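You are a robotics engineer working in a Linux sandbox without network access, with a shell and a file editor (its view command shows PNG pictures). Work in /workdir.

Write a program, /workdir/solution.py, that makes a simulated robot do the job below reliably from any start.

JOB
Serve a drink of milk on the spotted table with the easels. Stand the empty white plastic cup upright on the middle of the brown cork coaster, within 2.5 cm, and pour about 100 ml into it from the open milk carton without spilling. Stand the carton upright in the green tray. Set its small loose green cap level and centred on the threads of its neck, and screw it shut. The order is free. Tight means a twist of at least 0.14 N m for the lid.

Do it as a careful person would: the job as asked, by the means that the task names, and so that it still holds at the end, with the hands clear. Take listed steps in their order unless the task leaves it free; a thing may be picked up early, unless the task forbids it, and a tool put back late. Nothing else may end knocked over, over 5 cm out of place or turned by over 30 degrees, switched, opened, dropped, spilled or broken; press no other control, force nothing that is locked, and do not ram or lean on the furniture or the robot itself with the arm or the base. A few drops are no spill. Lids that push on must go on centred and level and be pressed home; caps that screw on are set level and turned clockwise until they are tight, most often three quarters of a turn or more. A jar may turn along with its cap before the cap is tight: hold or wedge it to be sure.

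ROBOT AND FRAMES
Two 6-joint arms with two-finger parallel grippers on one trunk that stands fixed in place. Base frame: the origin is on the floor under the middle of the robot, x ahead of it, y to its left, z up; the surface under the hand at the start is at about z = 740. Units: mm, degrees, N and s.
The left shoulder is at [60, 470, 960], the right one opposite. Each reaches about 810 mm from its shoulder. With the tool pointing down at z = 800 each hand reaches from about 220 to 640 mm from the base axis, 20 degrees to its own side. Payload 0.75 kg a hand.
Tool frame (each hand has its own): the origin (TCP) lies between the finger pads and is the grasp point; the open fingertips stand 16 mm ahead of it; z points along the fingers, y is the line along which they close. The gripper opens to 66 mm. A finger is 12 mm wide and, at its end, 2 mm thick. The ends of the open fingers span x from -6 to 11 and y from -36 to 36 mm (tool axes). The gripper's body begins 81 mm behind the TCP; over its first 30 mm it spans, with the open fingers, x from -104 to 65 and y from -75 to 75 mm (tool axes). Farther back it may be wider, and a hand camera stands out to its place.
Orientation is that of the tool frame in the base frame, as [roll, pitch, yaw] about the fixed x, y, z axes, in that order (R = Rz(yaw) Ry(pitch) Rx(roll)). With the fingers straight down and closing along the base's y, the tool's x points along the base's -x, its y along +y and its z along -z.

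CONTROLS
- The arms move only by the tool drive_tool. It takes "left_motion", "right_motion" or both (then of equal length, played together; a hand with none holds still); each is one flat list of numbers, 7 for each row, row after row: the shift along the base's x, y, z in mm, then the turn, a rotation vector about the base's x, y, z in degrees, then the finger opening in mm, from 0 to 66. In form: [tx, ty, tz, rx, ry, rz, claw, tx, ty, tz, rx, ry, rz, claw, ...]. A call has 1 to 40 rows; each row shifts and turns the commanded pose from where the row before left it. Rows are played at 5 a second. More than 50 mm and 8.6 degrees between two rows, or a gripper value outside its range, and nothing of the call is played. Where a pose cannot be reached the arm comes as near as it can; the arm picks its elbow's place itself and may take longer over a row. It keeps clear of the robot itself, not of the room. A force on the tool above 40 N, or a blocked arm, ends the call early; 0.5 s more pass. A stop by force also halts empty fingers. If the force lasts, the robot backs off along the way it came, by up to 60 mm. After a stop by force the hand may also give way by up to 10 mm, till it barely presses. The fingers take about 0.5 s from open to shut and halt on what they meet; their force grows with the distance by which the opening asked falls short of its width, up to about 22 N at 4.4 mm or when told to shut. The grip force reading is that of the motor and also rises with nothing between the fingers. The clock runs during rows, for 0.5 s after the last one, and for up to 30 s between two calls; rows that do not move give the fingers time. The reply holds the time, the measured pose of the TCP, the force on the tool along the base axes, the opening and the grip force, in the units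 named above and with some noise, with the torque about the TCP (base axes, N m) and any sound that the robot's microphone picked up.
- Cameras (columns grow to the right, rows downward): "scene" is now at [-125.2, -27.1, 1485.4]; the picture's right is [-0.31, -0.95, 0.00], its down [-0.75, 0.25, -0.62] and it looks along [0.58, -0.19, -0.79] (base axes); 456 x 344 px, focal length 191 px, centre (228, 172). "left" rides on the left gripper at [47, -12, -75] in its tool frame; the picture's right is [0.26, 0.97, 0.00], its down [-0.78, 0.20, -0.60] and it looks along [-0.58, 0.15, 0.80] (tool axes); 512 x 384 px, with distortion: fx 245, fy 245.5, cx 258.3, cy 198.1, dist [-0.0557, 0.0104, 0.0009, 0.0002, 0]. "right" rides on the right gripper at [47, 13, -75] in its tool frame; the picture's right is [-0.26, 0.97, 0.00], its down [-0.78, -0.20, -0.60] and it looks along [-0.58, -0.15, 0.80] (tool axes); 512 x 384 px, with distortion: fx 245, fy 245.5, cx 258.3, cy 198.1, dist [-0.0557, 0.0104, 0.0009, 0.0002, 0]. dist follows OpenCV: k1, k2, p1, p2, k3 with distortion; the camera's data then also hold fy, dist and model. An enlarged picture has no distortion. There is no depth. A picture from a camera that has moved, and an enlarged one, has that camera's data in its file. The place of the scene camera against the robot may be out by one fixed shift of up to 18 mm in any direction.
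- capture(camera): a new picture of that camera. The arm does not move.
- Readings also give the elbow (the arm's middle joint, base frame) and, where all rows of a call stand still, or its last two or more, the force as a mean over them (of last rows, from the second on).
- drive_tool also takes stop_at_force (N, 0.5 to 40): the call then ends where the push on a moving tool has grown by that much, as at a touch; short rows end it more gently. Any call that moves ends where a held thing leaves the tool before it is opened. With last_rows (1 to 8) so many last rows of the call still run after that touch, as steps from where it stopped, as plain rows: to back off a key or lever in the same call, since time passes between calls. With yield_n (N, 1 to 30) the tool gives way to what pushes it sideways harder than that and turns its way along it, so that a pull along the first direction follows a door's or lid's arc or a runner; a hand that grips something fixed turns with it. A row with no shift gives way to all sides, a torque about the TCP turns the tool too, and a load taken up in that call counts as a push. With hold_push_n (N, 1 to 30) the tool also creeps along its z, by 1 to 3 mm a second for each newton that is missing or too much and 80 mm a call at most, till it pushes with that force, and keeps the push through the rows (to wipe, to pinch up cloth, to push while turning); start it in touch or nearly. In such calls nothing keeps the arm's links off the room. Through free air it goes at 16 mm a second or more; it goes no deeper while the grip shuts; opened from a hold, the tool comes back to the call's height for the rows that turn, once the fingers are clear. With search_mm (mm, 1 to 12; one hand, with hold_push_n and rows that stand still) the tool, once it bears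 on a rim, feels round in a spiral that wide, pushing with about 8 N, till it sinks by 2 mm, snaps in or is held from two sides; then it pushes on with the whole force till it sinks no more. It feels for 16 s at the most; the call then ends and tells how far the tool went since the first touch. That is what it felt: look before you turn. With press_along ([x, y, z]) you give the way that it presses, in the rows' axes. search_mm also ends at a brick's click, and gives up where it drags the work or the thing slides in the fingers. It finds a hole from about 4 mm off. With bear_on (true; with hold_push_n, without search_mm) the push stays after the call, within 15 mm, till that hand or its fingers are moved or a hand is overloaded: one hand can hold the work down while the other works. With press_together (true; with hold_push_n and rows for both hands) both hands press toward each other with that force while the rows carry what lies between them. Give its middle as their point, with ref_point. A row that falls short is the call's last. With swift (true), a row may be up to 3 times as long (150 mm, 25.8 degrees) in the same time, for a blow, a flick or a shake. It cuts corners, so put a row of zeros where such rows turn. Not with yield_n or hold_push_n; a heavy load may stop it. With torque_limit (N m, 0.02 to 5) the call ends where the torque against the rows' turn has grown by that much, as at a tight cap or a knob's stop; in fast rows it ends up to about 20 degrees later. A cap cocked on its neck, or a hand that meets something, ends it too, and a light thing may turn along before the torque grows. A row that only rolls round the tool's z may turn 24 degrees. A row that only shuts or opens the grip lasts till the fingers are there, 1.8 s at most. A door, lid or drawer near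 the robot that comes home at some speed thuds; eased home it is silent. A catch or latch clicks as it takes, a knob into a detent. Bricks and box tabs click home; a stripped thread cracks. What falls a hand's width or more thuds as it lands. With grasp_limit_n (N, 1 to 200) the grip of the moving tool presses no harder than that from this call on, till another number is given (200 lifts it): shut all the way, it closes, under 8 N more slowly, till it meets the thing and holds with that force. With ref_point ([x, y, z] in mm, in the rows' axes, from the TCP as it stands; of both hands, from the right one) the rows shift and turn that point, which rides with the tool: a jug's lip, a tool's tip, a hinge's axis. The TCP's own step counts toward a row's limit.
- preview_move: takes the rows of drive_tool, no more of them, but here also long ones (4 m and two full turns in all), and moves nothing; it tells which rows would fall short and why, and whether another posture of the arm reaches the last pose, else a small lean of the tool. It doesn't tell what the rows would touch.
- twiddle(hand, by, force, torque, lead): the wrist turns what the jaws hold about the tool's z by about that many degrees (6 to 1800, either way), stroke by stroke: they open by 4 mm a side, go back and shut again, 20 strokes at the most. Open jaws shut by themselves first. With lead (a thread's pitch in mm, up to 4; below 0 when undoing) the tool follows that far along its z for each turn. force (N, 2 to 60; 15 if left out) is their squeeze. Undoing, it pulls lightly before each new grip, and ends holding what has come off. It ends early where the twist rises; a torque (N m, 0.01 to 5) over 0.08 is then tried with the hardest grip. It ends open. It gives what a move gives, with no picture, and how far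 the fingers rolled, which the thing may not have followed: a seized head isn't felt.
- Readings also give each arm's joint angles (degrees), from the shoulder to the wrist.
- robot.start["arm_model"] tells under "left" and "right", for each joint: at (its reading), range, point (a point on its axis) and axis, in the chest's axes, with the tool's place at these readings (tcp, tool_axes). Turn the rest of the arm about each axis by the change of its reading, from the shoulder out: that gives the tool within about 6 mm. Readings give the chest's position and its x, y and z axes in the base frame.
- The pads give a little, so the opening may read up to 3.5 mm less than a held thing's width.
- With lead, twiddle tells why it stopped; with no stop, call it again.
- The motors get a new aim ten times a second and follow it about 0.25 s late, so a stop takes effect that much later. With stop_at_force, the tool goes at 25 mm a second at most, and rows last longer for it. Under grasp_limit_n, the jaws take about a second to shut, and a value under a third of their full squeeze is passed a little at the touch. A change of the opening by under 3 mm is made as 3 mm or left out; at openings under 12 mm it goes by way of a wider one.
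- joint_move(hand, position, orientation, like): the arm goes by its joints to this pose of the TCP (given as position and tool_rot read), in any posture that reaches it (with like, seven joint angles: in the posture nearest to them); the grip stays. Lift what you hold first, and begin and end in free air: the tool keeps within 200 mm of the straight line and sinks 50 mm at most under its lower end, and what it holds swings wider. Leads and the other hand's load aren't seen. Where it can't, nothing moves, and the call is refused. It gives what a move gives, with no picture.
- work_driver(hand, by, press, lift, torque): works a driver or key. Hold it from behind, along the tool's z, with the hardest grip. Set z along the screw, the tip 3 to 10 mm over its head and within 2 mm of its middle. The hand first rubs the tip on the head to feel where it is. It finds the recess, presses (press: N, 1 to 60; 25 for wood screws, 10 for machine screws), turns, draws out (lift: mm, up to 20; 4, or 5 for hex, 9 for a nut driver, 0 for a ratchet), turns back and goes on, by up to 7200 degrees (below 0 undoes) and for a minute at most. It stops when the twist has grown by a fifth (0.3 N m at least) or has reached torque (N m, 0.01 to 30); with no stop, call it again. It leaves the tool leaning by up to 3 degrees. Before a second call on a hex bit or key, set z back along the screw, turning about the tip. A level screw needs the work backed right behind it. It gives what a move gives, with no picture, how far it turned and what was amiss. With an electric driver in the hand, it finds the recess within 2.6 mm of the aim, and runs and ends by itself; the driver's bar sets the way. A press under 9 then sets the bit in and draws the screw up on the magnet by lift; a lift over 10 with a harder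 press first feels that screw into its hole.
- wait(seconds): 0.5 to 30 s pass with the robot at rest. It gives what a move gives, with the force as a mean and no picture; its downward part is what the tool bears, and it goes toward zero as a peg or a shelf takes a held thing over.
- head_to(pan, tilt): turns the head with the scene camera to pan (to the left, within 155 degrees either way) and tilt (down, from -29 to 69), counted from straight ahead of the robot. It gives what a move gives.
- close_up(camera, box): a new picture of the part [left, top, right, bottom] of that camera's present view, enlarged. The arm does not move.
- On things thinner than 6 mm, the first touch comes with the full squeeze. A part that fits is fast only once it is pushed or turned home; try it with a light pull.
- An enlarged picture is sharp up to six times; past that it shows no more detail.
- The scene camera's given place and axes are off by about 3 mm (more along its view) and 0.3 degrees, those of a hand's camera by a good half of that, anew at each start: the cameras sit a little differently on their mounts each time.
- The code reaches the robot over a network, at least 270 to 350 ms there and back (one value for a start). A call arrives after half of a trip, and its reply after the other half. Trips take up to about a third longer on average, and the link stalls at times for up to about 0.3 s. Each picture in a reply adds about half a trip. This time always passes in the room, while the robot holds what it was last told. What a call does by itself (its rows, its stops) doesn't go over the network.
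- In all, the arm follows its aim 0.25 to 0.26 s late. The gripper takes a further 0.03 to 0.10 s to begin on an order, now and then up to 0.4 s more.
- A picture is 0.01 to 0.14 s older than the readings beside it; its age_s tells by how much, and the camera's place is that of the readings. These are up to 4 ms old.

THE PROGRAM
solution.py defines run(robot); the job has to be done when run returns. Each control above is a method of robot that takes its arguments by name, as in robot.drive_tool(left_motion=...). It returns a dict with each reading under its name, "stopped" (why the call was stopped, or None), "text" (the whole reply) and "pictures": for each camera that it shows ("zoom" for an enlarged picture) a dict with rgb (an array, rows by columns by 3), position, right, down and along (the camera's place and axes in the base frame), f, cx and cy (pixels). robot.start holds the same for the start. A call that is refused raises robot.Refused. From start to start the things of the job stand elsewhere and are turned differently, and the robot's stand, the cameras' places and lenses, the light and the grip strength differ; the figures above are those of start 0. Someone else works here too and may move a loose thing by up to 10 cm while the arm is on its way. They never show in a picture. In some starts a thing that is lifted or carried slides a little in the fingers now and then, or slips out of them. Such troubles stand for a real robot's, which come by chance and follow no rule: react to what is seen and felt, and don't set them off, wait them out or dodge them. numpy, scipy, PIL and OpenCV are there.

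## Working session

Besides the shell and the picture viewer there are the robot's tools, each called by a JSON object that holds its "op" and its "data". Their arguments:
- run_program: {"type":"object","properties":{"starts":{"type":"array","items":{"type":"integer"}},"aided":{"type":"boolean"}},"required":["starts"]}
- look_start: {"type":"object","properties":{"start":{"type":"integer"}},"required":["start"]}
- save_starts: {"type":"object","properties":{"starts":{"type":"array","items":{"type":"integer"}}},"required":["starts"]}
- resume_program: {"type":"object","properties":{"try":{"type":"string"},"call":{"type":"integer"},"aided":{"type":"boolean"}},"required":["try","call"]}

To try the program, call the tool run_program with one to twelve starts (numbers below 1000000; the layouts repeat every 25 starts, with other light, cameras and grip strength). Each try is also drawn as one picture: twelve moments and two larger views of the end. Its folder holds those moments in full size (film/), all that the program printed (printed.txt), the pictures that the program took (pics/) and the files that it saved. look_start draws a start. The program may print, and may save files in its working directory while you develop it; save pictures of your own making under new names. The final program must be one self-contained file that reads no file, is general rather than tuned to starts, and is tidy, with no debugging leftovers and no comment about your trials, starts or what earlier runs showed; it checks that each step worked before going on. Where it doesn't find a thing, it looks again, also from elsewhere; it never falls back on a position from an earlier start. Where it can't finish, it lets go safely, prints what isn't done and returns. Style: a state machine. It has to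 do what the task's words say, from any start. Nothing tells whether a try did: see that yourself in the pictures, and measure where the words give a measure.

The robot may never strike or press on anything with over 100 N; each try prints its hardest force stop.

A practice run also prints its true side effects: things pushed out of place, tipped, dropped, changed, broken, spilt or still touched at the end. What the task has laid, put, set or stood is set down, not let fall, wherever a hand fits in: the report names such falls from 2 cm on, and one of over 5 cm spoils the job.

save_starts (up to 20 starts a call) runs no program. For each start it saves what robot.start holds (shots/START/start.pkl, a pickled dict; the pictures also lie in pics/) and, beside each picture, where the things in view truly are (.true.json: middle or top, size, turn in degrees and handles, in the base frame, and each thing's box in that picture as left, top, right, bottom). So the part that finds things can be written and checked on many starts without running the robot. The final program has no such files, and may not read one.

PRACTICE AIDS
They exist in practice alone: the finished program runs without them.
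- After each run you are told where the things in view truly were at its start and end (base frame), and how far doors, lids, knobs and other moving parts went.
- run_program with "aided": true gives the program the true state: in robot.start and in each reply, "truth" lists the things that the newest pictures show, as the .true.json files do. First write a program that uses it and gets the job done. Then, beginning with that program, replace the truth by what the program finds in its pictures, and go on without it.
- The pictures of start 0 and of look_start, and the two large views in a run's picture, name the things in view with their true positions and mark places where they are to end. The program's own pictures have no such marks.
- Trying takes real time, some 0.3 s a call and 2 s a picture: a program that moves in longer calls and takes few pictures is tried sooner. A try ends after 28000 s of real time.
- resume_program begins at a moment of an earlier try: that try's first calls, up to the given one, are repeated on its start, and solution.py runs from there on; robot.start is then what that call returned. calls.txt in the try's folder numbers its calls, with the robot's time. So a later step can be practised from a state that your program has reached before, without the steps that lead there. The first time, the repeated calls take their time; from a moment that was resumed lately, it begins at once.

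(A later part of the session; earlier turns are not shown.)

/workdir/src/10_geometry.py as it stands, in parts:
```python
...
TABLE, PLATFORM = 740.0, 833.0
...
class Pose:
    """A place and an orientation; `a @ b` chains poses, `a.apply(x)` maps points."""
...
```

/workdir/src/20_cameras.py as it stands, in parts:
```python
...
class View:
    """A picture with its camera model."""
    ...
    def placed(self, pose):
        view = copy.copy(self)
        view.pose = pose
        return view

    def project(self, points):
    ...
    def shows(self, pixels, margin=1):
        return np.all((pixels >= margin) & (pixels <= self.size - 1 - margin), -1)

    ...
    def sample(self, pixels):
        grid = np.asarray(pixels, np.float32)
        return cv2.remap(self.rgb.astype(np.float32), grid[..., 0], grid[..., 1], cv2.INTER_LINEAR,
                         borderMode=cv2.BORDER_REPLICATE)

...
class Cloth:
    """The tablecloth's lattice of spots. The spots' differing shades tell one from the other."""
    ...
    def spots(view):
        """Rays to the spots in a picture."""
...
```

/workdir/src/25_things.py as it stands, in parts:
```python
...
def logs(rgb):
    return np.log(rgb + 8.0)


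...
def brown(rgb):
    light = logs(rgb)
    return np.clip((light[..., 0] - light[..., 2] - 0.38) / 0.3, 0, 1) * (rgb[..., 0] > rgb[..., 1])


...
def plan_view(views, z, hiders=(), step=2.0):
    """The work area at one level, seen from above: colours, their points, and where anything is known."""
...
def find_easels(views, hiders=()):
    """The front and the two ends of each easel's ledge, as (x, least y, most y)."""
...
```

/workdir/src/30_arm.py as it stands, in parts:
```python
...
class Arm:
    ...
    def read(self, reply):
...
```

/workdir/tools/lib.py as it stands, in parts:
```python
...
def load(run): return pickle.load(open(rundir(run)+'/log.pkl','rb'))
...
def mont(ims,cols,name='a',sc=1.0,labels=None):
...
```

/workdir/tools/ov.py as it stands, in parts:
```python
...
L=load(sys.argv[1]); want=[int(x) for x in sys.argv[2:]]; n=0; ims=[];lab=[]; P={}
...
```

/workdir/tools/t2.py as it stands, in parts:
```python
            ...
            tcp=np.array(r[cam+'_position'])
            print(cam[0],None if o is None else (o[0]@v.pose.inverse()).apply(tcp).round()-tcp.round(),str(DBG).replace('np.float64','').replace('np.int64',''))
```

```bash
cd /workdir; cat src/60_skills.py; cat tools/lib.py tools/cp.py exp/dev.py tools/hop.py
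```

```text
# ---------------------------------------------------------------- looking and handling

class Eyes:
    """Keeps track of where the things stand."""

    SURE = {CARTON: 0.55, CUP: 0.5, TRAY: 0.35, COASTER: 0.35, CAP: 0.55}

    def __init__(self, robot):
        self.robot, self.cloth, self.at = robot, Cloth(), {}
        self.arms = self.right, self.left = Arm(robot, "right"), Arm(robot, "left")
        self.scene = self.furniture = None

    @property
    def room(self):
        room = self.furniture
        for kind, pose in self.at.items():
            room = room.changed(kind, pose)
        return room

    def zoom(self, point, radius):
        reply = self.robot.close_up(camera="scene", box=self.scene.box(np.array(point, float), radius))
        return View(reply["pictures"]["zoom"]).placed(self.scene.pose)

    def zoom_on(self, kind, pose):
        return self.zoom(pose.apply(kind.level * UP), length(kind.half[:2]))

    def overview(self):
        return [self.zoom((430, y, TABLE), 250) for y in (260, -260)]

    def sight(self, arm):
        """A picture from a hand's camera, by which its readings are corrected as well."""
        picture = self.robot.capture(camera=arm.side)["pictures"][arm.side]
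        if not arm.load or arm.load.grasp.kind is CAP:
            arm.sight(picture, self.cloth)
        return arm.view(picture)

    def hiders(self, kind, arms=True):
        """The tall things that may stand in front of this one, and the arms that hang over it."""
        poses = {**{arm.load.grasp.kind: arm.carried for arm in self.arms if arm.load}, **self.at}
        taller = {CARTON: (), CUP: (CARTON,)}.get(kind, (CARTON, CUP))
        hulls = [hull for arm in self.arms if arms for hull in arm.hulls()] + [self.furniture.brink] * arms
        return hulls + [tall.corners(poses[tall], 1) for tall in taller if tall in poses]

    def in_sight(self, kind):
        """The share of a thing's outline that nothing hides from the scene camera."""
        outline = self.at[kind].apply(silhouette(kind.parts[0][0], self.scene, self.at[kind])[0])
        return 1 - hidden(self.scene, outline, self.hiders(kind)).mean()

    def level(self, kind, pose):
        """The height on which a thing stands at that place."""
        for support, top in ((TRAY, TRAY_FLOOR), (COASTER, COASTER_HEIGHT)):
            if kind not in (TRAY, COASTER) and support in self.at:
                if np.all(np.abs(self.at[support].local(pose.p)[:2]) < support.half[:2]):
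                    return TABLE + top
        return TABLE

    def confirm(self, kind, guess, enough, view=None):
        """Takes the thing's pose from a close view of the guessed place, if enough of its outline shows there."""
        pose = standing(*guess.p[:2], self.level(kind, guess), guess.yaw)
        pose, share = kind.fit(pose, [view or self.zoom_on(kind, pose)], hiders=self.hiders(kind, view is None))
        if share > enough:
            self.at[kind] = pose
        return share > enough

    def search(self, kind, views, by_hand=False, enough=0.0):
        """Looks for a thing all over the table or, if it had a place, round that."""
        def possible(points):
            near = length((points - self.at[kind].p)[..., :2]) < 140 if kind in self.at else True
            return near & self.furniture.vacant(points)

        found = kind.search(views, self.hiders(kind, not by_hand), possible)
        return found is not None and self.confirm(kind, found[0], max(self.SURE[kind], enough), views[0] if by_hand else None)

    def find(self, kind):
        """Looks for a thing where it was, then elsewhere. One whose place is hidden has stayed, unless it shows plainly."""
        if kind not in self.at:
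            return self.search(kind, self.overview())
        sight = self.in_sight(kind)
        if sight > 0.3 and self.confirm(kind, self.at[kind], (self.SURE[kind] + 0.12) * min(sight / 0.8, 1)):
            return True
        return self.search(kind, self.overview(), enough=0.55 * (sight < 0.45)) or sight < 0.45

    def still_there(self, kind):
        """Raises if the thing is seen elsewhere than it was; tells whether it was found at all."""
        before, found = self.at[kind], self.find(kind)
        if length(self.at[kind].p - before.p) > 8:
            raise Trouble(f"the {kind.name} has been moved")
        return found

    def check_load(self, arm):
        """Makes sure that the hand still has its load, and learns from the hand's camera how that lies; tells whether it could."""
        grasp = arm.load.grasp
        if not arm.holds:
            raise Trouble(f"the {grasp.kind.name} has slipped out")
        view = self.sight(arm)
        if grasp in SIDE_GRASPS:
            pose, share = CARTON_BODY.fit(arm.carried, [view], (6, 2, 0, 0, 6, 0))
            pose = pose if share > 0.25 else arm.carried
            arm.learn(pose @ Pose(-flap_shift(view, pose) * UP))
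            return share > 0.25
        pose, share = grasp.kind.refit(arm.carried, view, (4, 4, 4, grasp.sway, grasp.sway, 2 * (not grasp.kind.round)))
        arm.learn(pose if share > 0.4 else arm.carried)
        return share > 0.4

    def check_carton(self, arm, view):
        """Learns from afar how far the carton has slid lengthwise, which its long edges don't tell the hand's camera.

        Along the line of sight the likeliest place is taken. What is left across the carton lies with the arm's readings.
        """
        expected, top = arm.carried, CARTON_TOP * UP
        pose, share = CARTON.refit(expected, view, (3, 3, 6, 0.5, 0.5, 0.5), arm.hulls())
        shift, sight = expected.local(pose.apply(top)) - top, top - expected.local(view.pose.p)
        weighted = sight * (1, 1, 0.1)
        shift -= sight * (weighted @ shift) / (weighted @ sight)
        if share > 0.27:
            arm.learn(expected @ Pose(shift[2] * UP))
        if share > 0.6 and length(shift[:2]) > 2:
            arm.align(expected.R[:, :2] @ shift[:2])
        return share > 0.27


class Hands(Eyes):
    """Moves the arms about, takes things and sets them down."""

    PARKING = {"right": (250, -560, 1080), "left": (230, 400, 1080)}
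    LOOKOUTS = {"right": [(320, -260, 1040), (240, -80, 1020)], "left": [(220, 220, 1040), (260, 80, 1020)]}

    def other(self, arm):
        """The other arm and its load, as balls."""
        other = self.left if arm is self.right else self.right
        aloft = other.load and other.load.grasp.kind not in self.at
        load = other.carried.apply(surface(other.load.grasp.kind)) if aloft else np.zeros((0, 3))
        return np.r_[other.balls(other.q, other.opening), np.c_[load, np.full(len(load), 5.0)]]

    def free(self):
        return [arm for arm in self.arms if not arm.load]

    @staticmethod
    def swing(arm, q):
        """Goes straight to a posture; rows can't steer a straight wrist, so that stretch is left to joint moves."""
        path = np.linspace(arm.q, q, 30)
        straight = np.flatnonzero(abs(path[:, 4]) < 16)
        if len(straight):
            first, last = max(straight[0] - 1, 0), min(straight[-1] + 1, len(path) - 1)
            if first:
                arm.follow(path[:first + 1], 1.15)
            for stop in np.linspace(path[first], path[last], int(np.abs(path[last] - path[first])[:3].max() / 35) + 2)[1:]:
                arm.jump(stop)
            path = path[last:]
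        if len(path) > 1:
            arm.follow(path, 1.15)

    def travel(self, arm, goal, target=None):
        """Takes an empty hand to a posture. Bound for a `target`, it stops short to check on that and on its readings."""
        route = self.room.route(arm, goal, self.other(arm))
        if route is None:
            raise Trouble("no free way for the arm")
        for q in route[:-1]:
            self.swing(arm, q)
        if target:
            pose, there = arm.tool(goal), arm.balls(goal, 0)[:, :3]
            far = [q for q in np.linspace(arm.q, goal, 60)[5:] if length(arm.balls(q, 0)[:, :3] - there).max() > 70]
            if far:
                self.swing(arm, far[-1])
                self.sight(arm)
                goal = arm.chain.solve(pose.shifted(-arm.error[6:]), goal)
            if self.at[target].p[2] < TABLE + CARTON_TOP:
                self.still_there(target)
        self.swing(arm, goal)

    def hover(self, arm, point):
        """Takes an empty hand, pointing down, to a place high above the table."""
        pose = aimed(point, 0, 90)
        if not arm.postures(pose):
            raise Trouble("the arm does not reach there")
        if length(arm.pose.gap(pose)) > 30:
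            self.travel(arm, max(arm.postures(pose), key=lambda q: q[4]))

    def park(self):
        for arm in self.free()[::-1]:
            self.hover(arm, self.PARKING[arm.side])

    def lookouts(self, arm):
        """Places for a hand to look from: first over what the carton hides from the scene camera."""
        if CARTON not in self.at:
            return self.LOOKOUTS[arm.side]
        x, y, _ = self.scene.on_level(self.scene.project(self.at[CARTON].apply(0.7 * CARTON_TOP * UP)), TABLE)
        return [(x - back, y + aside, 1040) for back, aside in ((35, 0), (90, -100), (90, 100))] + self.LOOKOUTS[arm.side]

    def look_round(self, kind):
        """Looks for a thing with the free hands' cameras."""
        for arm in (self.free() if kind is not CAP else self.free()[::-1]):
            for point in self.lookouts(arm):
                with suppress(Trouble):
                    self.hover(arm, point)
                    if self.search(kind, [self.sight(arm)], by_hand=True, enough=0.6 * (kind is CUP)):
                        break
            self.park()
            if kind in self.at:
                return
        raise Trouble(f"the {kind.name} can't be found")

    def aim(self, arm, grasp, pose):
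        """The pose of a thing as the hand's camera sees it from close by. From the side, other edges compete with the carton's."""
        kind, view = grasp.kind, self.sight(arm)
        doubt = 5, 5, grasp.depth_doubt, 0, 0, 2 * (not kind.round)
        fits = [grasp.shape.fit(pose, [view], doubt, (9, 6, 4, 2.5, 1.5, 1.5))]
        if grasp in SIDE_GRASPS:
            fits += [grasp.shape.fit(pose @ Pose((0, aside, 0)), [view], doubt, (2.5, 1.5, 1.5)) for aside in range(-6, 7, 2)]
        seen, share = max(fits, key=lambda fit: fit[1] - 0.02 * abs(pose.local(fit[0].p)[0]))
        if share < 0.35:
            raise Trouble(f"the {kind.name} is not in front of the hand")
        return seen

    def take(self, pick):
        """Grips a thing where it stands. A grasp that fails ranks lower from then on."""
        arm, grasp, pose = pick.arm, pick.grasp, pick.pose
        arm.claw = grasp.opening
        grasp.penalty += 5
        self.travel(arm, pick.before, grasp.kind)
        arm.exit = arm.pose, grasp.opening
        for part, within in grasp.stops:
            pose = self.aim(arm, grasp, pose)
            stop = pose @ grasp.tool.shifted(part * grasp.way)
            arm.go(stop, speed=0.35, within=within)
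            if length(arm.pose.p - stop.p) > 7.5:
                raise Trouble(f"the fingers did not get round the {grasp.kind.name}")
        arm.grip(0, grasp.force)
        if not grasp.holds(arm.opening):
            raise Trouble(f"the {grasp.kind.name} is not between the fingers")
        if grasp in SIDE_GRASPS:
            self.still_there(CARTON)
        grasp.penalty -= 5
        arm.load, arm.exit, self.at[grasp.kind] = Load(grasp, pose.inverse() @ arm.pose, pose), None, pose

    def check_hold(self, arm):
        """Checks the load; tells whether it lies about as it was taken, which a carton held by its sides has to show."""
        seen = self.check_load(arm)
        if arm.load.grasp not in SIDE_GRASPS:
            return True
        return self.check_carton(arm, self.zoom_on(CARTON, arm.carried)) or seen

    def carry(self, arm, carry):
        """Lifts the load and carries it on; one that doesn't come up well is put back."""
        kind, slide = arm.load.grasp.kind, arm.slide
        stood = self.at.pop(kind, None)
        for pose in carry.slide:
            arm.go(pose, speed=0.25, free=False)
        if stood:
            arm.load = arm.load._replace(origin=standing(*arm.carried.p[:2], self.level(kind, arm.carried), arm.carried.yaw))
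        arm.go(carry.poses[0], speed=0.4, within=5)
        weak = arm.pose.p[2] < carry.poses[0].p[2] - 10
        if weak:
            arm.strength = min(arm.strength, arm.burden(arm.q)) - 0.3
            arm.relax()
        firm = self.check_hold(arm) and not arm.slipping
        if stood and kind is not CAP and (weak or not firm):
            arm.leniency += 0.15
            self.set_down(arm, arm.load.origin)
            self.release(arm)
            raise Trouble(f"the {kind.name} did not come up with the hand")
        arm.go(*[pose.shifted(max(arm.slide - slide, 0) * UP) for pose in carry.poses[1:]], speed=0.7)
        self.check_hold(arm)

    def carry_to(self, arm, goals):
        """Carries the load to above the first goal that there is a good way to; returns that goal."""
        grasp, hold, _ = arm.load
        room = self.room.changed(grasp.kind)
        ways = ((plan_carry(room, arm, arm.q, grasp.kind, hold, goal, self.other(arm)), goal) for goal in goals)
        best = best_of(carry and (carry.merit, carry, goal) for carry, goal in ways)
        if best is None:
            raise Trouble(f"no free way for the {grasp.kind.name}")
        self.carry(arm, best[1])
        return best[2]

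    def set_down(self, arm, goal):
        """Lowers the load onto a place below it. The carton is felt to stand; a light thing would give way first."""
        kind, tool = arm.load.grasp.kind, goal @ arm.load.hold
        arm.go(tool.shifted(9 * UP), speed=0.35)
        if kind is not CARTON:
            arm.go(tool.shifted(-0.5 * UP), speed=0.25, free=False)
        elif not arm.lower(arm.carried.p[2] - goal.p[2], 5.0):
            raise Trouble("the carton finds nothing to stand on")
        arm.relax()
        self.at[kind] = standing(*arm.carried.p[:2], goal.p[2], arm.carried.yaw)

    def release(self, arm):
        """Opens the hand and backs it out the way it came."""
        if arm.load:
            grasp = arm.load.grasp
            arm.load, arm.exit = None, (arm.pose @ grasp.tool.inverse() @ grasp.before, grasp.opening)
        if arm.exit:
            (pose, opening), arm.exit = arm.exit, None
            arm.grip(opening)
            arm.go(pose, speed=0.4)
import glob,pickle,sys,time,json
for _f in sorted(glob.glob('/workdir/src/[0-8]*.py')): exec(compile(open(_f).read(),_f,'exec'))
np.set_printoptions(precision=2,suppress=True,linewidth=200)
def rundir(run): return sorted(glob.glob(f"/workdir/runs/{run}*"))[0]
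def load(run): return pickle.load(open(rundir(run)+'/log.pkl','rb'))
def pics(L):
    out=[]
    for i,e in enumerate(L):
        if e[0]=='start':
            for c,p in e[1]['pictures'].items(): out.append((i,'start',c,p,e[1]))
        elif e[0]!='cmd':
            for c,p in e[3].get('pictures',{}).items(): out.append((i,e[1],c if c!='zoom' else 'zoom_'+e[2]['camera'],p,e[4] or e[3]))
    return out
def mont(ims,cols,name='a',sc=1.0,labels=None):
    ims=[cv2.resize(np.clip(i,0,255).astype('u1')[...,::-1] if i.ndim==3 else cv2.cvtColor(np.clip(i,0,255).astype('u1'),cv2.COLOR_GRAY2BGR),None,fx=sc,fy=sc,interpolation=cv2.INTER_AREA if sc<1 else cv2.INTER_CUBIC) for i in ims]
    h=max(i.shape[0] for i in ims);w=max(i.shape[1] for i in ims); rows=(len(ims)+cols-1)//cols
    M=np.zeros((rows*h,cols*w,3),np.uint8)
    for k,i in enumerate(ims):
        i=i.copy()
        if labels: cv2.putText(i,str(labels[k]),(3,14),0,0.5,(0,0,255),1)
        M[k//cols*h:k//cols*h+i.shape[0],k%cols*w:k%cols*w+i.shape[1]]=i
    cv2.imwrite(f'/workdir/view/{name}.png',M)
exec(open('/workdir/tools/lib.py').read())
class _Rb: Refused=RuntimeError
def checkpoint(path):
    class U(pickle.Unpickler):
        def persistent_load(s,k): return _Rb() if k=='ROBOT' else eval(k)
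        def find_class(s,m,n): return globals()[n] if n in globals() and m not in ('builtins','collections') and not m.startswith('numpy') else super().find_class(m,n)
    return U(open(path,'rb')).load()[2]
def limit(room,arm,path,opening,near=()):
    out={}
    for name in room.boxes:
        r=copy.copy(room); r.boxes={name:room.boxes[name]}
        out[name]=r.gaps(arm,path,opening,near=near).min()
    out['ease']=2*arm.ease(path)
    return ' '.join(f'{k}={v:.0f}' for k,v in sorted(out.items(),key=lambda x:x[1])[:3])


import pickle as _pickle, time as _time, traceback as _tb, io as _io, base64 as _b64, zlib as _z, sys as _sys
np.set_printoptions(precision=1,suppress=True,linewidth=220)
NAMES=dict(carton='long life milk carton',cup='plastic cup',coaster='cork coaster back',tray='finished work tray',cap='lid')
_dbg=None; _R=None; RESUME=None
def D(*a):
    if _dbg: print(f'[{_R.n} {_R.last["t"]:.0f}]',*a,file=_dbg,flush=True)
class Logged:
    def __init__(s,robot):
        s._r=robot; s.start=robot.start; s.Refused=robot.Refused; s.log=[('start',robot.start)]; s.last=robot.start; s.n=0; s.tag=''; s.truth={}
        s._truth(robot.start)
    def _truth(s,r):
        for t in r.get('truth',[]):
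            o=s.truth.get(t['name']); s.truth[t['name']]=t
            if o and t.get('centre') and t['name'] in NAMES.values() and length(np.array(o['centre'])-t['centre'])>4:
                held=[NAMES[a.load.grasp.kind.name] for a in s.job.arms if a.load] if hasattr(s,'job') else []
                if t['name'] not in held: D('   TRUTH MOVED',t['name'],o['centre'],'->',t['centre'],t['yaw'],t.get('tilt'))
    def __getattr__(s,name):
        if name=='job': raise AttributeError
        def call(**k):
            r=getattr(s._r,name)(**k); s.n+=1; s._truth(r)
            if 'left_position' in r: s.last=r
            s.log.append((name,s.tag,k,r,None if 'left_position' in r else {a:b for a,b in s.last.items() if a!='pictures'}))
            if r.get('stopped'): D('   STOP',r['stopped'])
            if 'out of reach' in r.get('text','') and name!='preview_move': D('   TROUBLE-SHORT',[l for l in r['text'].splitlines() if 'out of reach' in l][0][55:])
            for key in r:
                if 'sound' in key or 'heard' in key: D('   SOUND',key,r[key])
            return r
        return call
    def save(s): _pickle.dump(s.log,open('log.pkl','wb'))
def _globals():
    G={id(v):k for k,v in globals().items() if isinstance(v,(type,Shape))}
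    for k in ('TOP_GRASPS','SIDE_GRASPS','EMPTY_CUP_GRASPS','FULL_CUP_GRASPS','CAP_GRASPS'):
        for i,g in enumerate(globals()[k]): G[id(g)]=f'{k}[{i}]'
    return G
def checkpoint(robot,name,obj):
    G=_globals()
    class P(_pickle.Pickler):
        def persistent_id(s,o): return 'ROBOT' if o is robot else G.get(id(o))
    P(open(f'cp_{robot.n}_{name}.pkl','wb')).dump((robot.n,name,obj))
def restore(robot):
    class U(_pickle.Unpickler):
        def persistent_load(s,k): return robot if k=='ROBOT' else eval(k)
    robot.n,name,obj=U(_io.BytesIO(_z.decompress(_b64.b64decode(RESUME)))).load(); return name,obj
def tr(kind):
    t=_R.truth.get(NAMES[kind.name]); return t and (t['centre'],t['yaw'],t.get('tilt'))
def _patch():
    import functools
    def wrap_(cls,name,after=None,before=None):
        f=getattr(cls,name)
        @functools.wraps(f)
        def g(*a,**k):
            b=before and before(*a,**k); r=f(*a,**k)
            if after: after(r,b,*a,**k)
            return r
        setattr(cls,name,g)
    G=_globals()
    def st(name):
        def before(job):
            _R.tag=name; D('==',name,'cpu',round(_time.process_time()))
            if name not in('begin','choose'): checkpoint(_R,name,job)
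        wrap_(Job,name,None,before)
    STATES='begin survey recover stage_carton store_carton set_carton take_cup set_cup take_carton pour stand_carton take_cap seat_cap screw_cap let_go wind_up'.split()
    for n in STATES: st(n)
    def fit(r,b,sh,pose,views,*a,**k):
        c=_sys._getframe(2).f_code.co_name
        if c in('search','__init__','<listcomp>') or c=='aim' and len(a)>1 and len(a[1])==3: return
        if c=='watch_cup': return D(f'  cup sh {r[1]:.2f} d',pose.gap(r[0])[:2],tr(CUP))
        if c=='g': c='held'
        if c=='refit': c=_sys._getframe(3).f_code.co_name
        if c in('check_load','check_carton'):
            c=c[6:10]+_R.tag[:3]
            if _R.tag=='pour' and _sys._getframe(2).f_code.co_name=='refit': return
        _R.log.append(('cmd','fit',G.get(id(sh)),(_R.n,c,pose.p,pose.R,r[0].p,r[0].R,[(v.pose.p,v.pose.R) for v in views],r[1],k.get('hiders',()))))
        kind=sh if isinstance(sh,Kind) else CARTON
        D('  fit',G.get(id(sh)),c,f'sh {r[1]:.2f} d',pose.gap(r[0]),'mid',r[0].apply([0,0,(NECK_TOP if kind is CARTON else 2*kind.half[2])/2]),round(r[0].yaw),round(r[0].tilt),'true',tr(kind))
    wrap_(Shape,'fit',fit)
    wrap_(Kind,'search',lambda r,b,k,*a,**kw:D('  search',k.name,r and (r[0].p,round(r[1],2))))
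    wrap_(Arm,'sight',lambda r,b,arm,*a:D('  sight',arm.side,r,b.gap(arm.pose)),lambda arm,*a:arm.pose)
    wrap_(Arm,'go',lambda r,b,arm,*p,**k:D('  go',arm.side[0],p[-1].p,'gap',arm.pose.gap(p[-1]),'calls',_R.n-b,'open',arm.opening,'F',np.array(_R.last[arm.side+'_ft_force'])),lambda *a,**k:_R.n)
    wrap_(Arm,'grip',lambda r,b,arm,*a:D('  grip',arm.side[0],a,arm.opening,_R.last[arm.side+'_grip_force'],'moved',b.gap(arm.pose)[:3]),lambda arm,*a:arm.pose)
    wrap_(Arm,'roll',lambda r,b,arm,a,**k:D('  roll',round(a),'q5',round(arm.read_q[5]),'twist',round(arm.twist,2),'open',arm.opening,arm.pose.p,tr(CAP),tr(CARTON)))
    wrap_(Arm,'relax',lambda r,b,arm:D('  relax',b.gap(arm.pose)),lambda arm:arm.pose)
    wrap_(Arm,'jump',lambda r,b,arm,q:D('  jump',arm.side[0],b,'->',q),lambda arm,q:arm.q)
    wrap_(Hands,'take',None,lambda j,p:D('  pick',p.arm.side,G.get(id(p.grasp)),'yaw',round(p.pose.yaw),'merit',round(p.merit),p.at))
    wrap_(Hands,'carry',None,lambda j,arm,c:D('  carry merit',round(c.merit),'SLIDE'*len(c.slide),[p.p for p in c.slide+c.poses],'q',arm.q,'burden',round(arm.burden(arm.q),1)))
    wrap_(Shape,'refit',lambda r,b,sh,pose,*a:_R.tag=='pour' and D(f'  refit {r[1]:.2f}',pose.local(r[0].apply(192*UP))-192*UP))
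    wrap_(Arm,'learn',lambda r,b,arm,p:b is not arm.load and D('  LEARN',(arm.load.hold.inverse()@b.hold).apply([0,0,0])*0+b.hold.p-arm.load.hold.p,b.hold.gap(arm.load.hold)[3:]),lambda arm,p:arm.load)
    wrap_(Arm,'align',lambda r,b,arm,s:D('  ALIGN',s))
    wrap_(Hands,'check_hold',lambda r,b,j,arm:D('  LOAD',arm.load.grasp.kind.name,'slide',round(arm.slide,1),'SLID'*bool(arm.slide>0.6*arm.load.grasp.give),'tilt',round(arm.carried.tilt),arm.carried.apply([0,0,(NECK_TOP if arm.load.grasp.kind is CARTON else 2*arm.load.grasp.kind.half[2])/2]),tr(arm.load.grasp.kind)))
    wrap_(Hands,'set_down',lambda r,b,j,arm,g:D('  set',arm.carried.p-g.p,tr(arm.load.grasp.kind)))
    wrap_(Job,'fill',lambda r,b,j,p:print(f'pour h{p.heading} s{p.side} m{p.merit:.0f}'),lambda j,p:D('  pour',p))
    def tilt(r,b,j,p,t,**k):
        c=j.right.carried; _R.log.append(('cmd','pour',_R.last['t'],(c.p,c.R,j.at[CUP].p,r))); D('  TILT',round(t,1),round(c.tilt,1),'ml',round(r,1))
    wrap_(Job,'tilt_to',tilt)
    wrap_(Hands,'aim',lambda r,b,j,arm,g,p:g in SIDE_GRASPS and D('  aimed',p.local(r.p)))
    wrap_(Job,'measure_cap',lambda r,b,j:D('  MISS',r,'hold',j.left.load.hold.inverse().p))
    wrap_(Room,'put_easel',lambda r,b,room,*a:(D('  easel',np.array(a)),_R.log.append(('cmd','scene',None,(_R.job.scene.pose.p,_R.job.scene.pose.R)))))
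    def tinit(self,*a): Exception.__init__(self,*a); D('!! TROUBLE',*a)
    Trouble.__init__=tinit
    wrap_(Job,'recover',None,None)
    def guard(name):
        f=getattr(Job,name)
        @functools.wraps(f)
        def g(*a,**k):
            try: return f(*a,**k)
            except (Trouble,_R.Refused): raise
            except Exception: D('!! TROUBLE BUG',_tb.format_exc()); raise
        setattr(Job,name,g)
    for n in STATES+['choose']: guard(n)
    wrap_(Eyes,'in_sight',lambda r,b,j,k:r<0.95 and D('  in_sight',k.name,round(r,2)))
def main(robot):
    if RESUME:
        name,job=restore(robot); robot.job=job; job.begin,b=getattr(job,name),job.begin; job.work()
    else: robot.job=Job(robot); robot.job.work()
def run(robot):
    global _dbg,_R
    _R=robot=Logged(robot); _dbg=open('debug.txt','w'); _patch()
    try: main(robot)
    finally: robot.save(); print('calls',robot.n,'t',robot.last['t'],'cpu',round(_time.process_time()))
import re,glob,sys,numpy as np
for f in sorted(glob.glob('/workdir/runs/0[45]*_start*/debug.txt')):
    name=f.split('/')[3]
    if int(name[:3])<47: continue
    rows=[];d=None;last=None;after=None;pour='';coaster=None;cup0=None
    for l in open(f):
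        m=re.search(r'cup sh ([\d.]+) d \[(.*?)\]',l)
        if m: d=np.hypot(*map(float,m.group(2).split()))
        m=re.search(r'TILT (\S+) (\S+) ml (\S+)',l)
        if m: rows.append((float(m.group(1)),float(m.group(3)),d))
        m=re.search(r'heading=(\d+), side=(-?\d+)',l)
        if m: pour=m.group(1)+'/'+m.group(2)
        m=re.search(r'fit COASTER confirm.*mid \[(.*?)\] (-?\d+)',l)
        if m and coaster is None: coaster=np.array(m.group(1).split(),float)[:2]
        m=re.search(r'fit CAP confirm.*mid \[(.*?)\]',l)
        if m and cup0 is None: cup0=np.array(m.group(1).split(),float)[:2]
        m=re.search(r'fit CUP confirm sh (\S+) d \[(.*?)\].*mid \[(.*?)\]',l)
        if m and rows: after=np.hypot(*list(map(float,m.group(2).split()))[:2])
        if m and not rows: c=np.array(m.group(3).split(),float)[:2]
    if not rows: continue
    i=next((k for k,r in enumerate(rows) if r[1]>0),len(rows))
    print(name[4:],pour,'coaster',(coaster-cup0+[300,170]).round(),'off',(c-coaster).round(),'|',' '.join(f'{r[2]:.1f}' for r in rows[max(i-5,0):i]),'|',' '.join(f'{r[1]:.0f}:{r[2]:.1f}' if r[2]>0.45 else '.' for r in rows[i:i+16]),'| after',after and round(after,1))
```

```bash
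cd /workdir; cat tools/ov.py; ls runs | grep -c . ; ls runs | tail -30; cat > tools/easel_all.py <<'E'
exec(open('/workdir/tools/lib.py').read())
import os
out={}
for d in sorted(glob.glob('/workdir/runs/0[3-5]*_start*/')):
    if not os.path.exists(d+'log.pkl'): continue
    st=d.split('start')[-1].strip('/')
    try: L=pickle.load(open(d+'log.pkl','rb'))
    except Exception as e: continue
    z=[(i,e) for i,e in enumerate(L) if e[0]=='close_up' and e[1]=='begin'][:2]
    sc=[e for e in L if e[0]=='cmd' and e[1]=='scene']
    if len(z)<2 or not sc: continue
    out[st]=([e[3]['pictures']['zoom'] for i,e in z],sc[0][3],L[0][1].get('truth'))
pickle.dump(out,open('/workdir/exp/overviews.pkl','wb')); print(len(out),sorted(map(int,out)))
E
python3 tools/easel_all.py
```

```text
exec(open('/workdir/tools/lib.py').read())
# ov.py run n1 n2 ... : fits drawn over their pictures (red start, green result)
L=load(sys.argv[1]); want=[int(x) for x in sys.argv[2:]]; n=0; ims=[];lab=[]; P={}
for e in L[1:]:
    if e[0]!='cmd':
        n+=1
        for c,p in e[3].get('pictures',{}).items(): P[n]=p
    elif e[1]=='fit' and e[3][0] in want:
        m,c,p0,R0,p1,R1,vs,sh,hid=e[3]; shape=eval(e[2]); v=View(P[max(k for k in P if k<=m)]).placed(Pose(*vs[-1])); S=1.3
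        im=cv2.resize(v.rgb,None,fx=S,fy=S,interpolation=cv2.INTER_CUBIC)
        for pose,col in((Pose(p0,R0),(255,0,0)),(Pose(p1,R1),(0,255,0))):
            for corners,_ in shape.parts:
                for x in v.project(pose.apply(silhouette(corners,v,pose)[0])): cv2.circle(im,tuple(int(round(a)) for a in (x+.5)*S-.5),1,col,-1)
        ims.append(im); lab.append(f'{m} {e[2]} {c} {sh:.2f}')
mont(ims[:6],2,labels=lab)
130
047_start154
047_start159
047_start160
047_start161
047_start163
048_start200
048_start202
048_start203
048_start205
048_start207
048_start208
048_start214
048_start216
048_start218
048_start219
048_start221
048_start224
049_start202
050_start1001
050_start1004
050_start1006
050_start1009
050_start1010
050_start1011
050_start1012
050_start1013
050_start1015
050_start1017
050_start1020
050_start1022
62 [0, 1, 2, 3, 4, 5, 6, 7, 10, 11, 13, 14, 15, 17, 18, 19, 20, 21, 22, 23, 24, 126, 131, 133, 134, 135, 136, 137, 140, 141, 142, 145, 148, 154, 159, 160, 161, 163, 200, 202, 203, 205, 207, 208, 214, 216, 218, 219, 221, 224, 1001, 1004, 1006, 1009, 1010, 1011, 1012, 1013, 1015, 1017, 1020, 1022]
```

```bash
cd /workdir; cat > tools/easel2.py <<'E'
exec(open('/workdir/tools/lib.py').read())
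O=pickle.load(open('/workdir/exp/overviews.pkl','rb'))
ims=[];lab=[]
for st in sorted(O,key=int):
    ps,(p,R),_=O[st]; views=[View(x).placed(Pose(p,R)) for x in ps]
    E=find_easels(views)
    rays=np.concatenate([Cloth.spots(v) for v in views]); pts=p+rays*((TABLE-p[2])/rays[:,2:])
    colour,points,known=plan_view(views,TABLE+35)
    cl=np.median(np.concatenate([v.sample(v.project(pts[None]+[15,0,0])[:,v.shows(v.project(pts))])[0] for v in views]),0)
    print(st,[tuple(np.round(e).astype(int)) for e in E],'spots x',np.percentile(pts[:,0],[0,2,5,10,50,90]).round(),len(pts),'cloth',cl.round(),'r-b',(logs(cl)[0]-logs(cl)[2]).round(2))
    if st in sys.argv[1:]:
        ims+= [colour[::-1,::-1],255*(brown(colour)*known)[::-1,::-1]]; lab+=[st,st]
if ims: mont(ims,2,labels=lab)
E
python3 tools/easel2.py 1015 1010 0 | sed 's/np.int64//g'
```

```text
0 [((434), (-520), (-318)), ((464), (-62), (434))] spots x [241. 241. 241. 267. 425. 728.] 188 cloth [183. 171. 155.] r-b 0.16
1 [((478), (-520), (-212)), ((508), (50), (518))] spots x [221. 259. 259. 285. 445. 731.] 242 cloth [190. 169. 149.] r-b 0.23
2 [((424), (-520), (-280)), ((454), (-22), (474))] spots x [230. 230. 230. 256. 414. 729.] 208 cloth [121. 110.  93.] r-b 0.24
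3 [((474), (-520), (-310)), ((506), (-56), (444)), ((674), (386), (518))] spots x [218. 257. 257. 283. 440. 702.] 215 cloth [188. 161. 139.] r-b 0.29
4 [((470), (-520), (-172)), ((500), (90), (518))] spots x [212. 244. 251. 251. 434. 749.] 238 cloth [168. 143. 119.] r-b 0.32
5 [((380), (-520), (-310)), ((410), (-50), (444)), ((630), (410), (518))] spots x [240. 240. 240. 266. 397. 738.] 173 cloth [166. 152. 136.] r-b 0.19
6 [((422), (-520), (-314)), ((452), (-58), (438)), ((624), (382), (518))] spots x [230. 230. 230. 256. 440. 728.] 205 cloth [199. 172. 147.] r-b 0.29
7 [((424), (-520), (-310)), ((454), (-54), (442)), ((626), (386), (518))] spots x [233. 233. 233. 259. 430. 757.] 200 cloth [194. 169. 142.] r-b 0.29
10 [((430), (-520), (-226)), ((460), (34), (518))] spots x [237. 237. 237. 263. 447. 761.] 228 cloth [152. 134. 117.] r-b 0.25
11 [((466), (-520), (-324)), ((496), (-68), (428))] spots x [207. 219. 246. 246. 429. 691.] 225 cloth [162. 149. 135.] r-b 0.17
13 [((420), (-520), (-328)), ((450), (-72), (424)), ((644), (380), (518))] spots x [228. 228. 228. 254. 391. 716.] 188 cloth [177. 160. 145.] r-b 0.19
14 [((392), (-520), (-274)), ((422), (-14), (482))] spots x [214. 254. 254. 280. 438. 752.] 202 cloth [179. 159. 139.] r-b 0.24
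15 [((576), (-520), (-220)), ((606), (42), (518))] spots x [219. 238. 251. 264. 381. 617.] 320 cloth [206. 179. 153.] r-b 0.29
17 [((420), (-520), (-226)), ((450), (38), (518))] spots x [228. 228. 228. 254. 437. 754.] 229 cloth [163. 148. 137.] r-b 0.17
18 [((418), (-520), (-268)), ((448), (-10), (488))] spots x [225. 226. 226. 252. 409. 725.] 201 cloth [158. 138. 119.] r-b 0.27
19 [((486), (-520), (-272)), ((514), (-16), (482))] spots x [240. 266. 266. 285. 450. 738.] 218 cloth [159. 138. 115.] r-b 0.3
20 [((434), (-520), (-316)), ((464), (-62), (436)), ((636), (378), (518))] spots x [242. 243. 243. 269. 400. 715.] 181 cloth [198. 163. 139.] r-b 0.34
21 [((436), (-520), (-314)), ((464), (-56), (438)), ((700), (404), (518))] spots x [242. 242. 242. 268. 426. 717.] 199 cloth [174. 157. 141.] r-b 0.2
22 [((426), (-520), (-324)), ((456), (-68), (428)), ((628), (372), (518))] spots x [234. 234. 234. 260. 444. 733.] 204 cloth [167. 145. 130.] r-b 0.24
23 [((476), (-520), (-230)), ((506), (34), (518))] spots x [218. 256. 256. 256. 413. 681.] 214 cloth [146. 130. 113.] r-b 0.24
24 [((366), (-520), (-266)), ((396), (-4), (492))] spots x [228. 228. 228. 254. 412. 726.] 191 cloth [165. 147. 129.] r-b 0.23
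126 [((470), (-520), (-224)), ((500), (36), (518))] spots x [212. 225. 251. 251. 451. 749.] 246 cloth [154. 133. 116.] r-b 0.27
131 [((420), (-520), (-322)), ((450), (-68), (430)), ((706), (396), (518))] spots x [228. 228. 228. 254. 412. 700.] 193 cloth [165. 140. 117.] r-b 0.32
133 [((520), (-520), (-264)), ((550), (-6), (492))] spots x [212. 220. 223. 236. 379. 720.] 289 cloth [187. 155. 132.] r-b 0.33
134 [((530), (-520), (-226)), ((558), (36), (518))] spots x [221. 229. 233. 246. 413. 728.] 309 cloth [161. 139. 119.] r-b 0.28
135 [((438), (-520), (-230)), ((468), (32), (518))] spots x [244. 244. 244. 270. 454. 744.] 231 cloth [180. 159. 141.] r-b 0.23
136 [((488), (-520), (-318)), ((518), (-62), (434))] spots x [268. 268. 268. 294. 452. 689.] 221 cloth [165. 149. 132.] r-b 0.21
137 [((544), (-520), (-180)), ((574), (84), (518))] spots x [236. 240. 243. 257. 400. 631.] 273 cloth [214. 194. 179.] r-b 0.17
140 [((570), (-520), (-228)), ((598), (38), (518))] spots x [212. 230. 244. 262. 387. 635.] 332 cloth [170. 153. 142.] r-b 0.17
141 [((520), (-520), (-182)), ((548), (104), (518))] spots x [210. 218. 221. 235. 377. 706.] 283 cloth [183. 158. 137.] r-b 0.27
142 [((434), (-520), (-232)), ((464), (30), (518))] spots x [241. 241. 241. 267. 425. 753.] 223 cloth [164. 147. 131.] r-b 0.21
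145 [((428), (-520), (-308)), ((458), (-52), (444)), ((626), (388), (518))] spots x [236. 237. 237. 263. 420. 714.] 207 cloth [186. 160. 141.] r-b 0.27
148 [((486), (-520), (-228)), ((516), (34), (518))] spots x [266. 266. 266. 280. 424. 712.] 216 cloth [175. 154. 139.] r-b 0.22
154 [((490), (-520), (-180)), ((520), (84), (518))] spots x [269. 269. 269. 295. 452. 742.] 228 cloth [228. 204. 182.] r-b 0.21
159 [((532), (-520), (-228)), ((562), (32), (518))] spots x [224. 232. 235. 249. 417. 728.] 313 cloth [193. 167. 141.] r-b 0.3
160 [((434), (-520), (-232)), ((464), (30), (518))] spots x [241. 241. 241. 267. 450. 765.] 223 cloth [152. 134. 119.] r-b 0.23
161 [((486), (-520), (-310)), ((516), (-54), (442)), ((684), (386), (518))] spots x [266. 266. 266. 292. 449. 712.] 219 cloth [166. 149. 132.] r-b 0.22
163 [((432), (-520), (-324)), ((462), (-70), (428)), ((634), (370), (518))] spots x [239. 239. 239. 265. 405. 764.] 190 cloth [182. 162. 144.] r-b 0.22
200 [((420), (-520), (-324)), ((450), (-68), (428)), ((664), (386), (518))] spots x [227. 227. 227. 253. 411. 747.] 203 cloth [184. 161. 142.] r-b 0.25
202 [((434), (-520), (-274)), ((464), (-16), (482))] spots x [241. 242. 242. 268. 425. 740.] 211 cloth [191. 161. 138.] r-b 0.31
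203 [((490), (-520), (-314)), ((520), (-58), (438))] spots x [246. 270. 270. 296. 454. 693.] 225 cloth [171. 156. 141.] r-b 0.19
205 [((366), (-520), (-326)), ((396), (-66), (428)), ((610), (390), (518))] spots x [227. 227. 227. 253. 408. 725.] 161 cloth [181. 166. 147.] r-b 0.2
207 [((428), (-520), (-330)), ((458), (-72), (422)), ((630), (368), (518))] spots x [236. 236. 236. 262. 420. 726.] 197 cloth [152. 136. 126.] r-b 0.18
208 [((536), (-520), (-264)), ((564), (-6), (492))] spots x [229. 234. 237. 250. 393. 678.] 283 cloth [156. 138. 119.] r-b 0.25
214 [((370), (-520), (-266)), ((400), (-6), (490))] spots x [227. 232. 232. 258. 416. 704.] 191 cloth [163. 144. 129.] r-b 0.22
216 [((526), (-520), (-180)), ((554), (106), (518))] spots x [216. 224. 226. 240. 383. 699.] 281 cloth [200. 174. 153.] r-b 0.26
218 [((418), (-520), (-276)), ((448), (-20), (480))] spots x [227. 227. 227. 253. 410. 726.] 212 cloth [185. 165. 131.] r-b 0.33
219 [((474), (-520), (-272)), ((504), (-12), (484))] spots x [216. 249. 255. 255. 438. 753.] 240 cloth [175. 159. 137.] r-b 0.24
221 [((424), (-520), (-316)), ((454), (-60), (436)), ((668), (394), (518))] spots x [231. 231. 231. 257. 415. 755.] 205 cloth [161. 145. 127.] r-b 0.23
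224 [((374), (-520), (-282)), ((404), (-22), (474))] spots x [235. 235. 235. 261. 419. 734.] 191 cloth [179. 160. 144.] r-b 0.21
1001 [((494), (-520), (-224)), ((524), (44), (518))] spots x [246. 272. 272. 298. 455. 744.] 231 cloth [178. 172. 160.] r-b 0.1
1004 [((486), (-520), (-166)), ((516), (100), (518))] spots x [241. 267. 267. 293. 451. 739.] 231 cloth [161. 139. 121.] r-b 0.27
1006 [((428), (-520), (-310)), ((458), (-52), (444)), ((628), (390), (518))] spots x [236. 236. 236. 262. 446. 734.] 211 cloth [176. 158. 140.] r-b 0.22
1009 [((524), (-520), (-230)), ((554), (32), (518))] spots x [214. 223. 227. 240. 408. 722.] 304 cloth [184. 168. 148.] r-b 0.21
1010 [((432), (-520), (-226)), ((462), (34), (518))] spots x [240. 241. 241. 267. 450. 750.] 217 cloth [161. 140. 120.] r-b 0.28
1011 [((486), (-520), (-322)), ((516), (-68), (430))] spots x [240. 266. 266. 292. 449. 712.] 220 cloth [165. 145. 128.] r-b 0.24
1012 [((520), (-520), (-172)), ((550), (88), (518))] spots x [211. 219. 222. 235. 378. 645.] 283 cloth [176. 155. 129.] r-b 0.3
1013 [((424), (-520), (-326)), ((454), (-70), (426))] spots x [232. 232. 232. 235. 389. 623.] 172 cloth [150. 138. 124.] r-b 0.19
1015 [((198), (-306), (14)), ((198), (116), (280)), ((572), (-520), (-222))] spots x [216. 237. 250. 267. 378. 614.] 321 cloth [226. 183. 161.] r-b 0.32
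1017 [((432), (-520), (-230)), ((462), (32), (518))] spots x [239. 239. 240. 266. 423. 764.] 228 cloth [171. 153. 139.] r-b 0.19
1020 [((422), (-520), (-318)), ((452), (-62), (434)), ((624), (378), (518))] spots x [230. 230. 230. 256. 413. 710.] 202 cloth [186. 162. 144.] r-b 0.24
1022 [((434), (-520), (-328)), ((464), (-70), (424))] spots x [241. 241. 241. 267. 424. 712.] 201 cloth [152. 138. 127.] r-b 0.17
```

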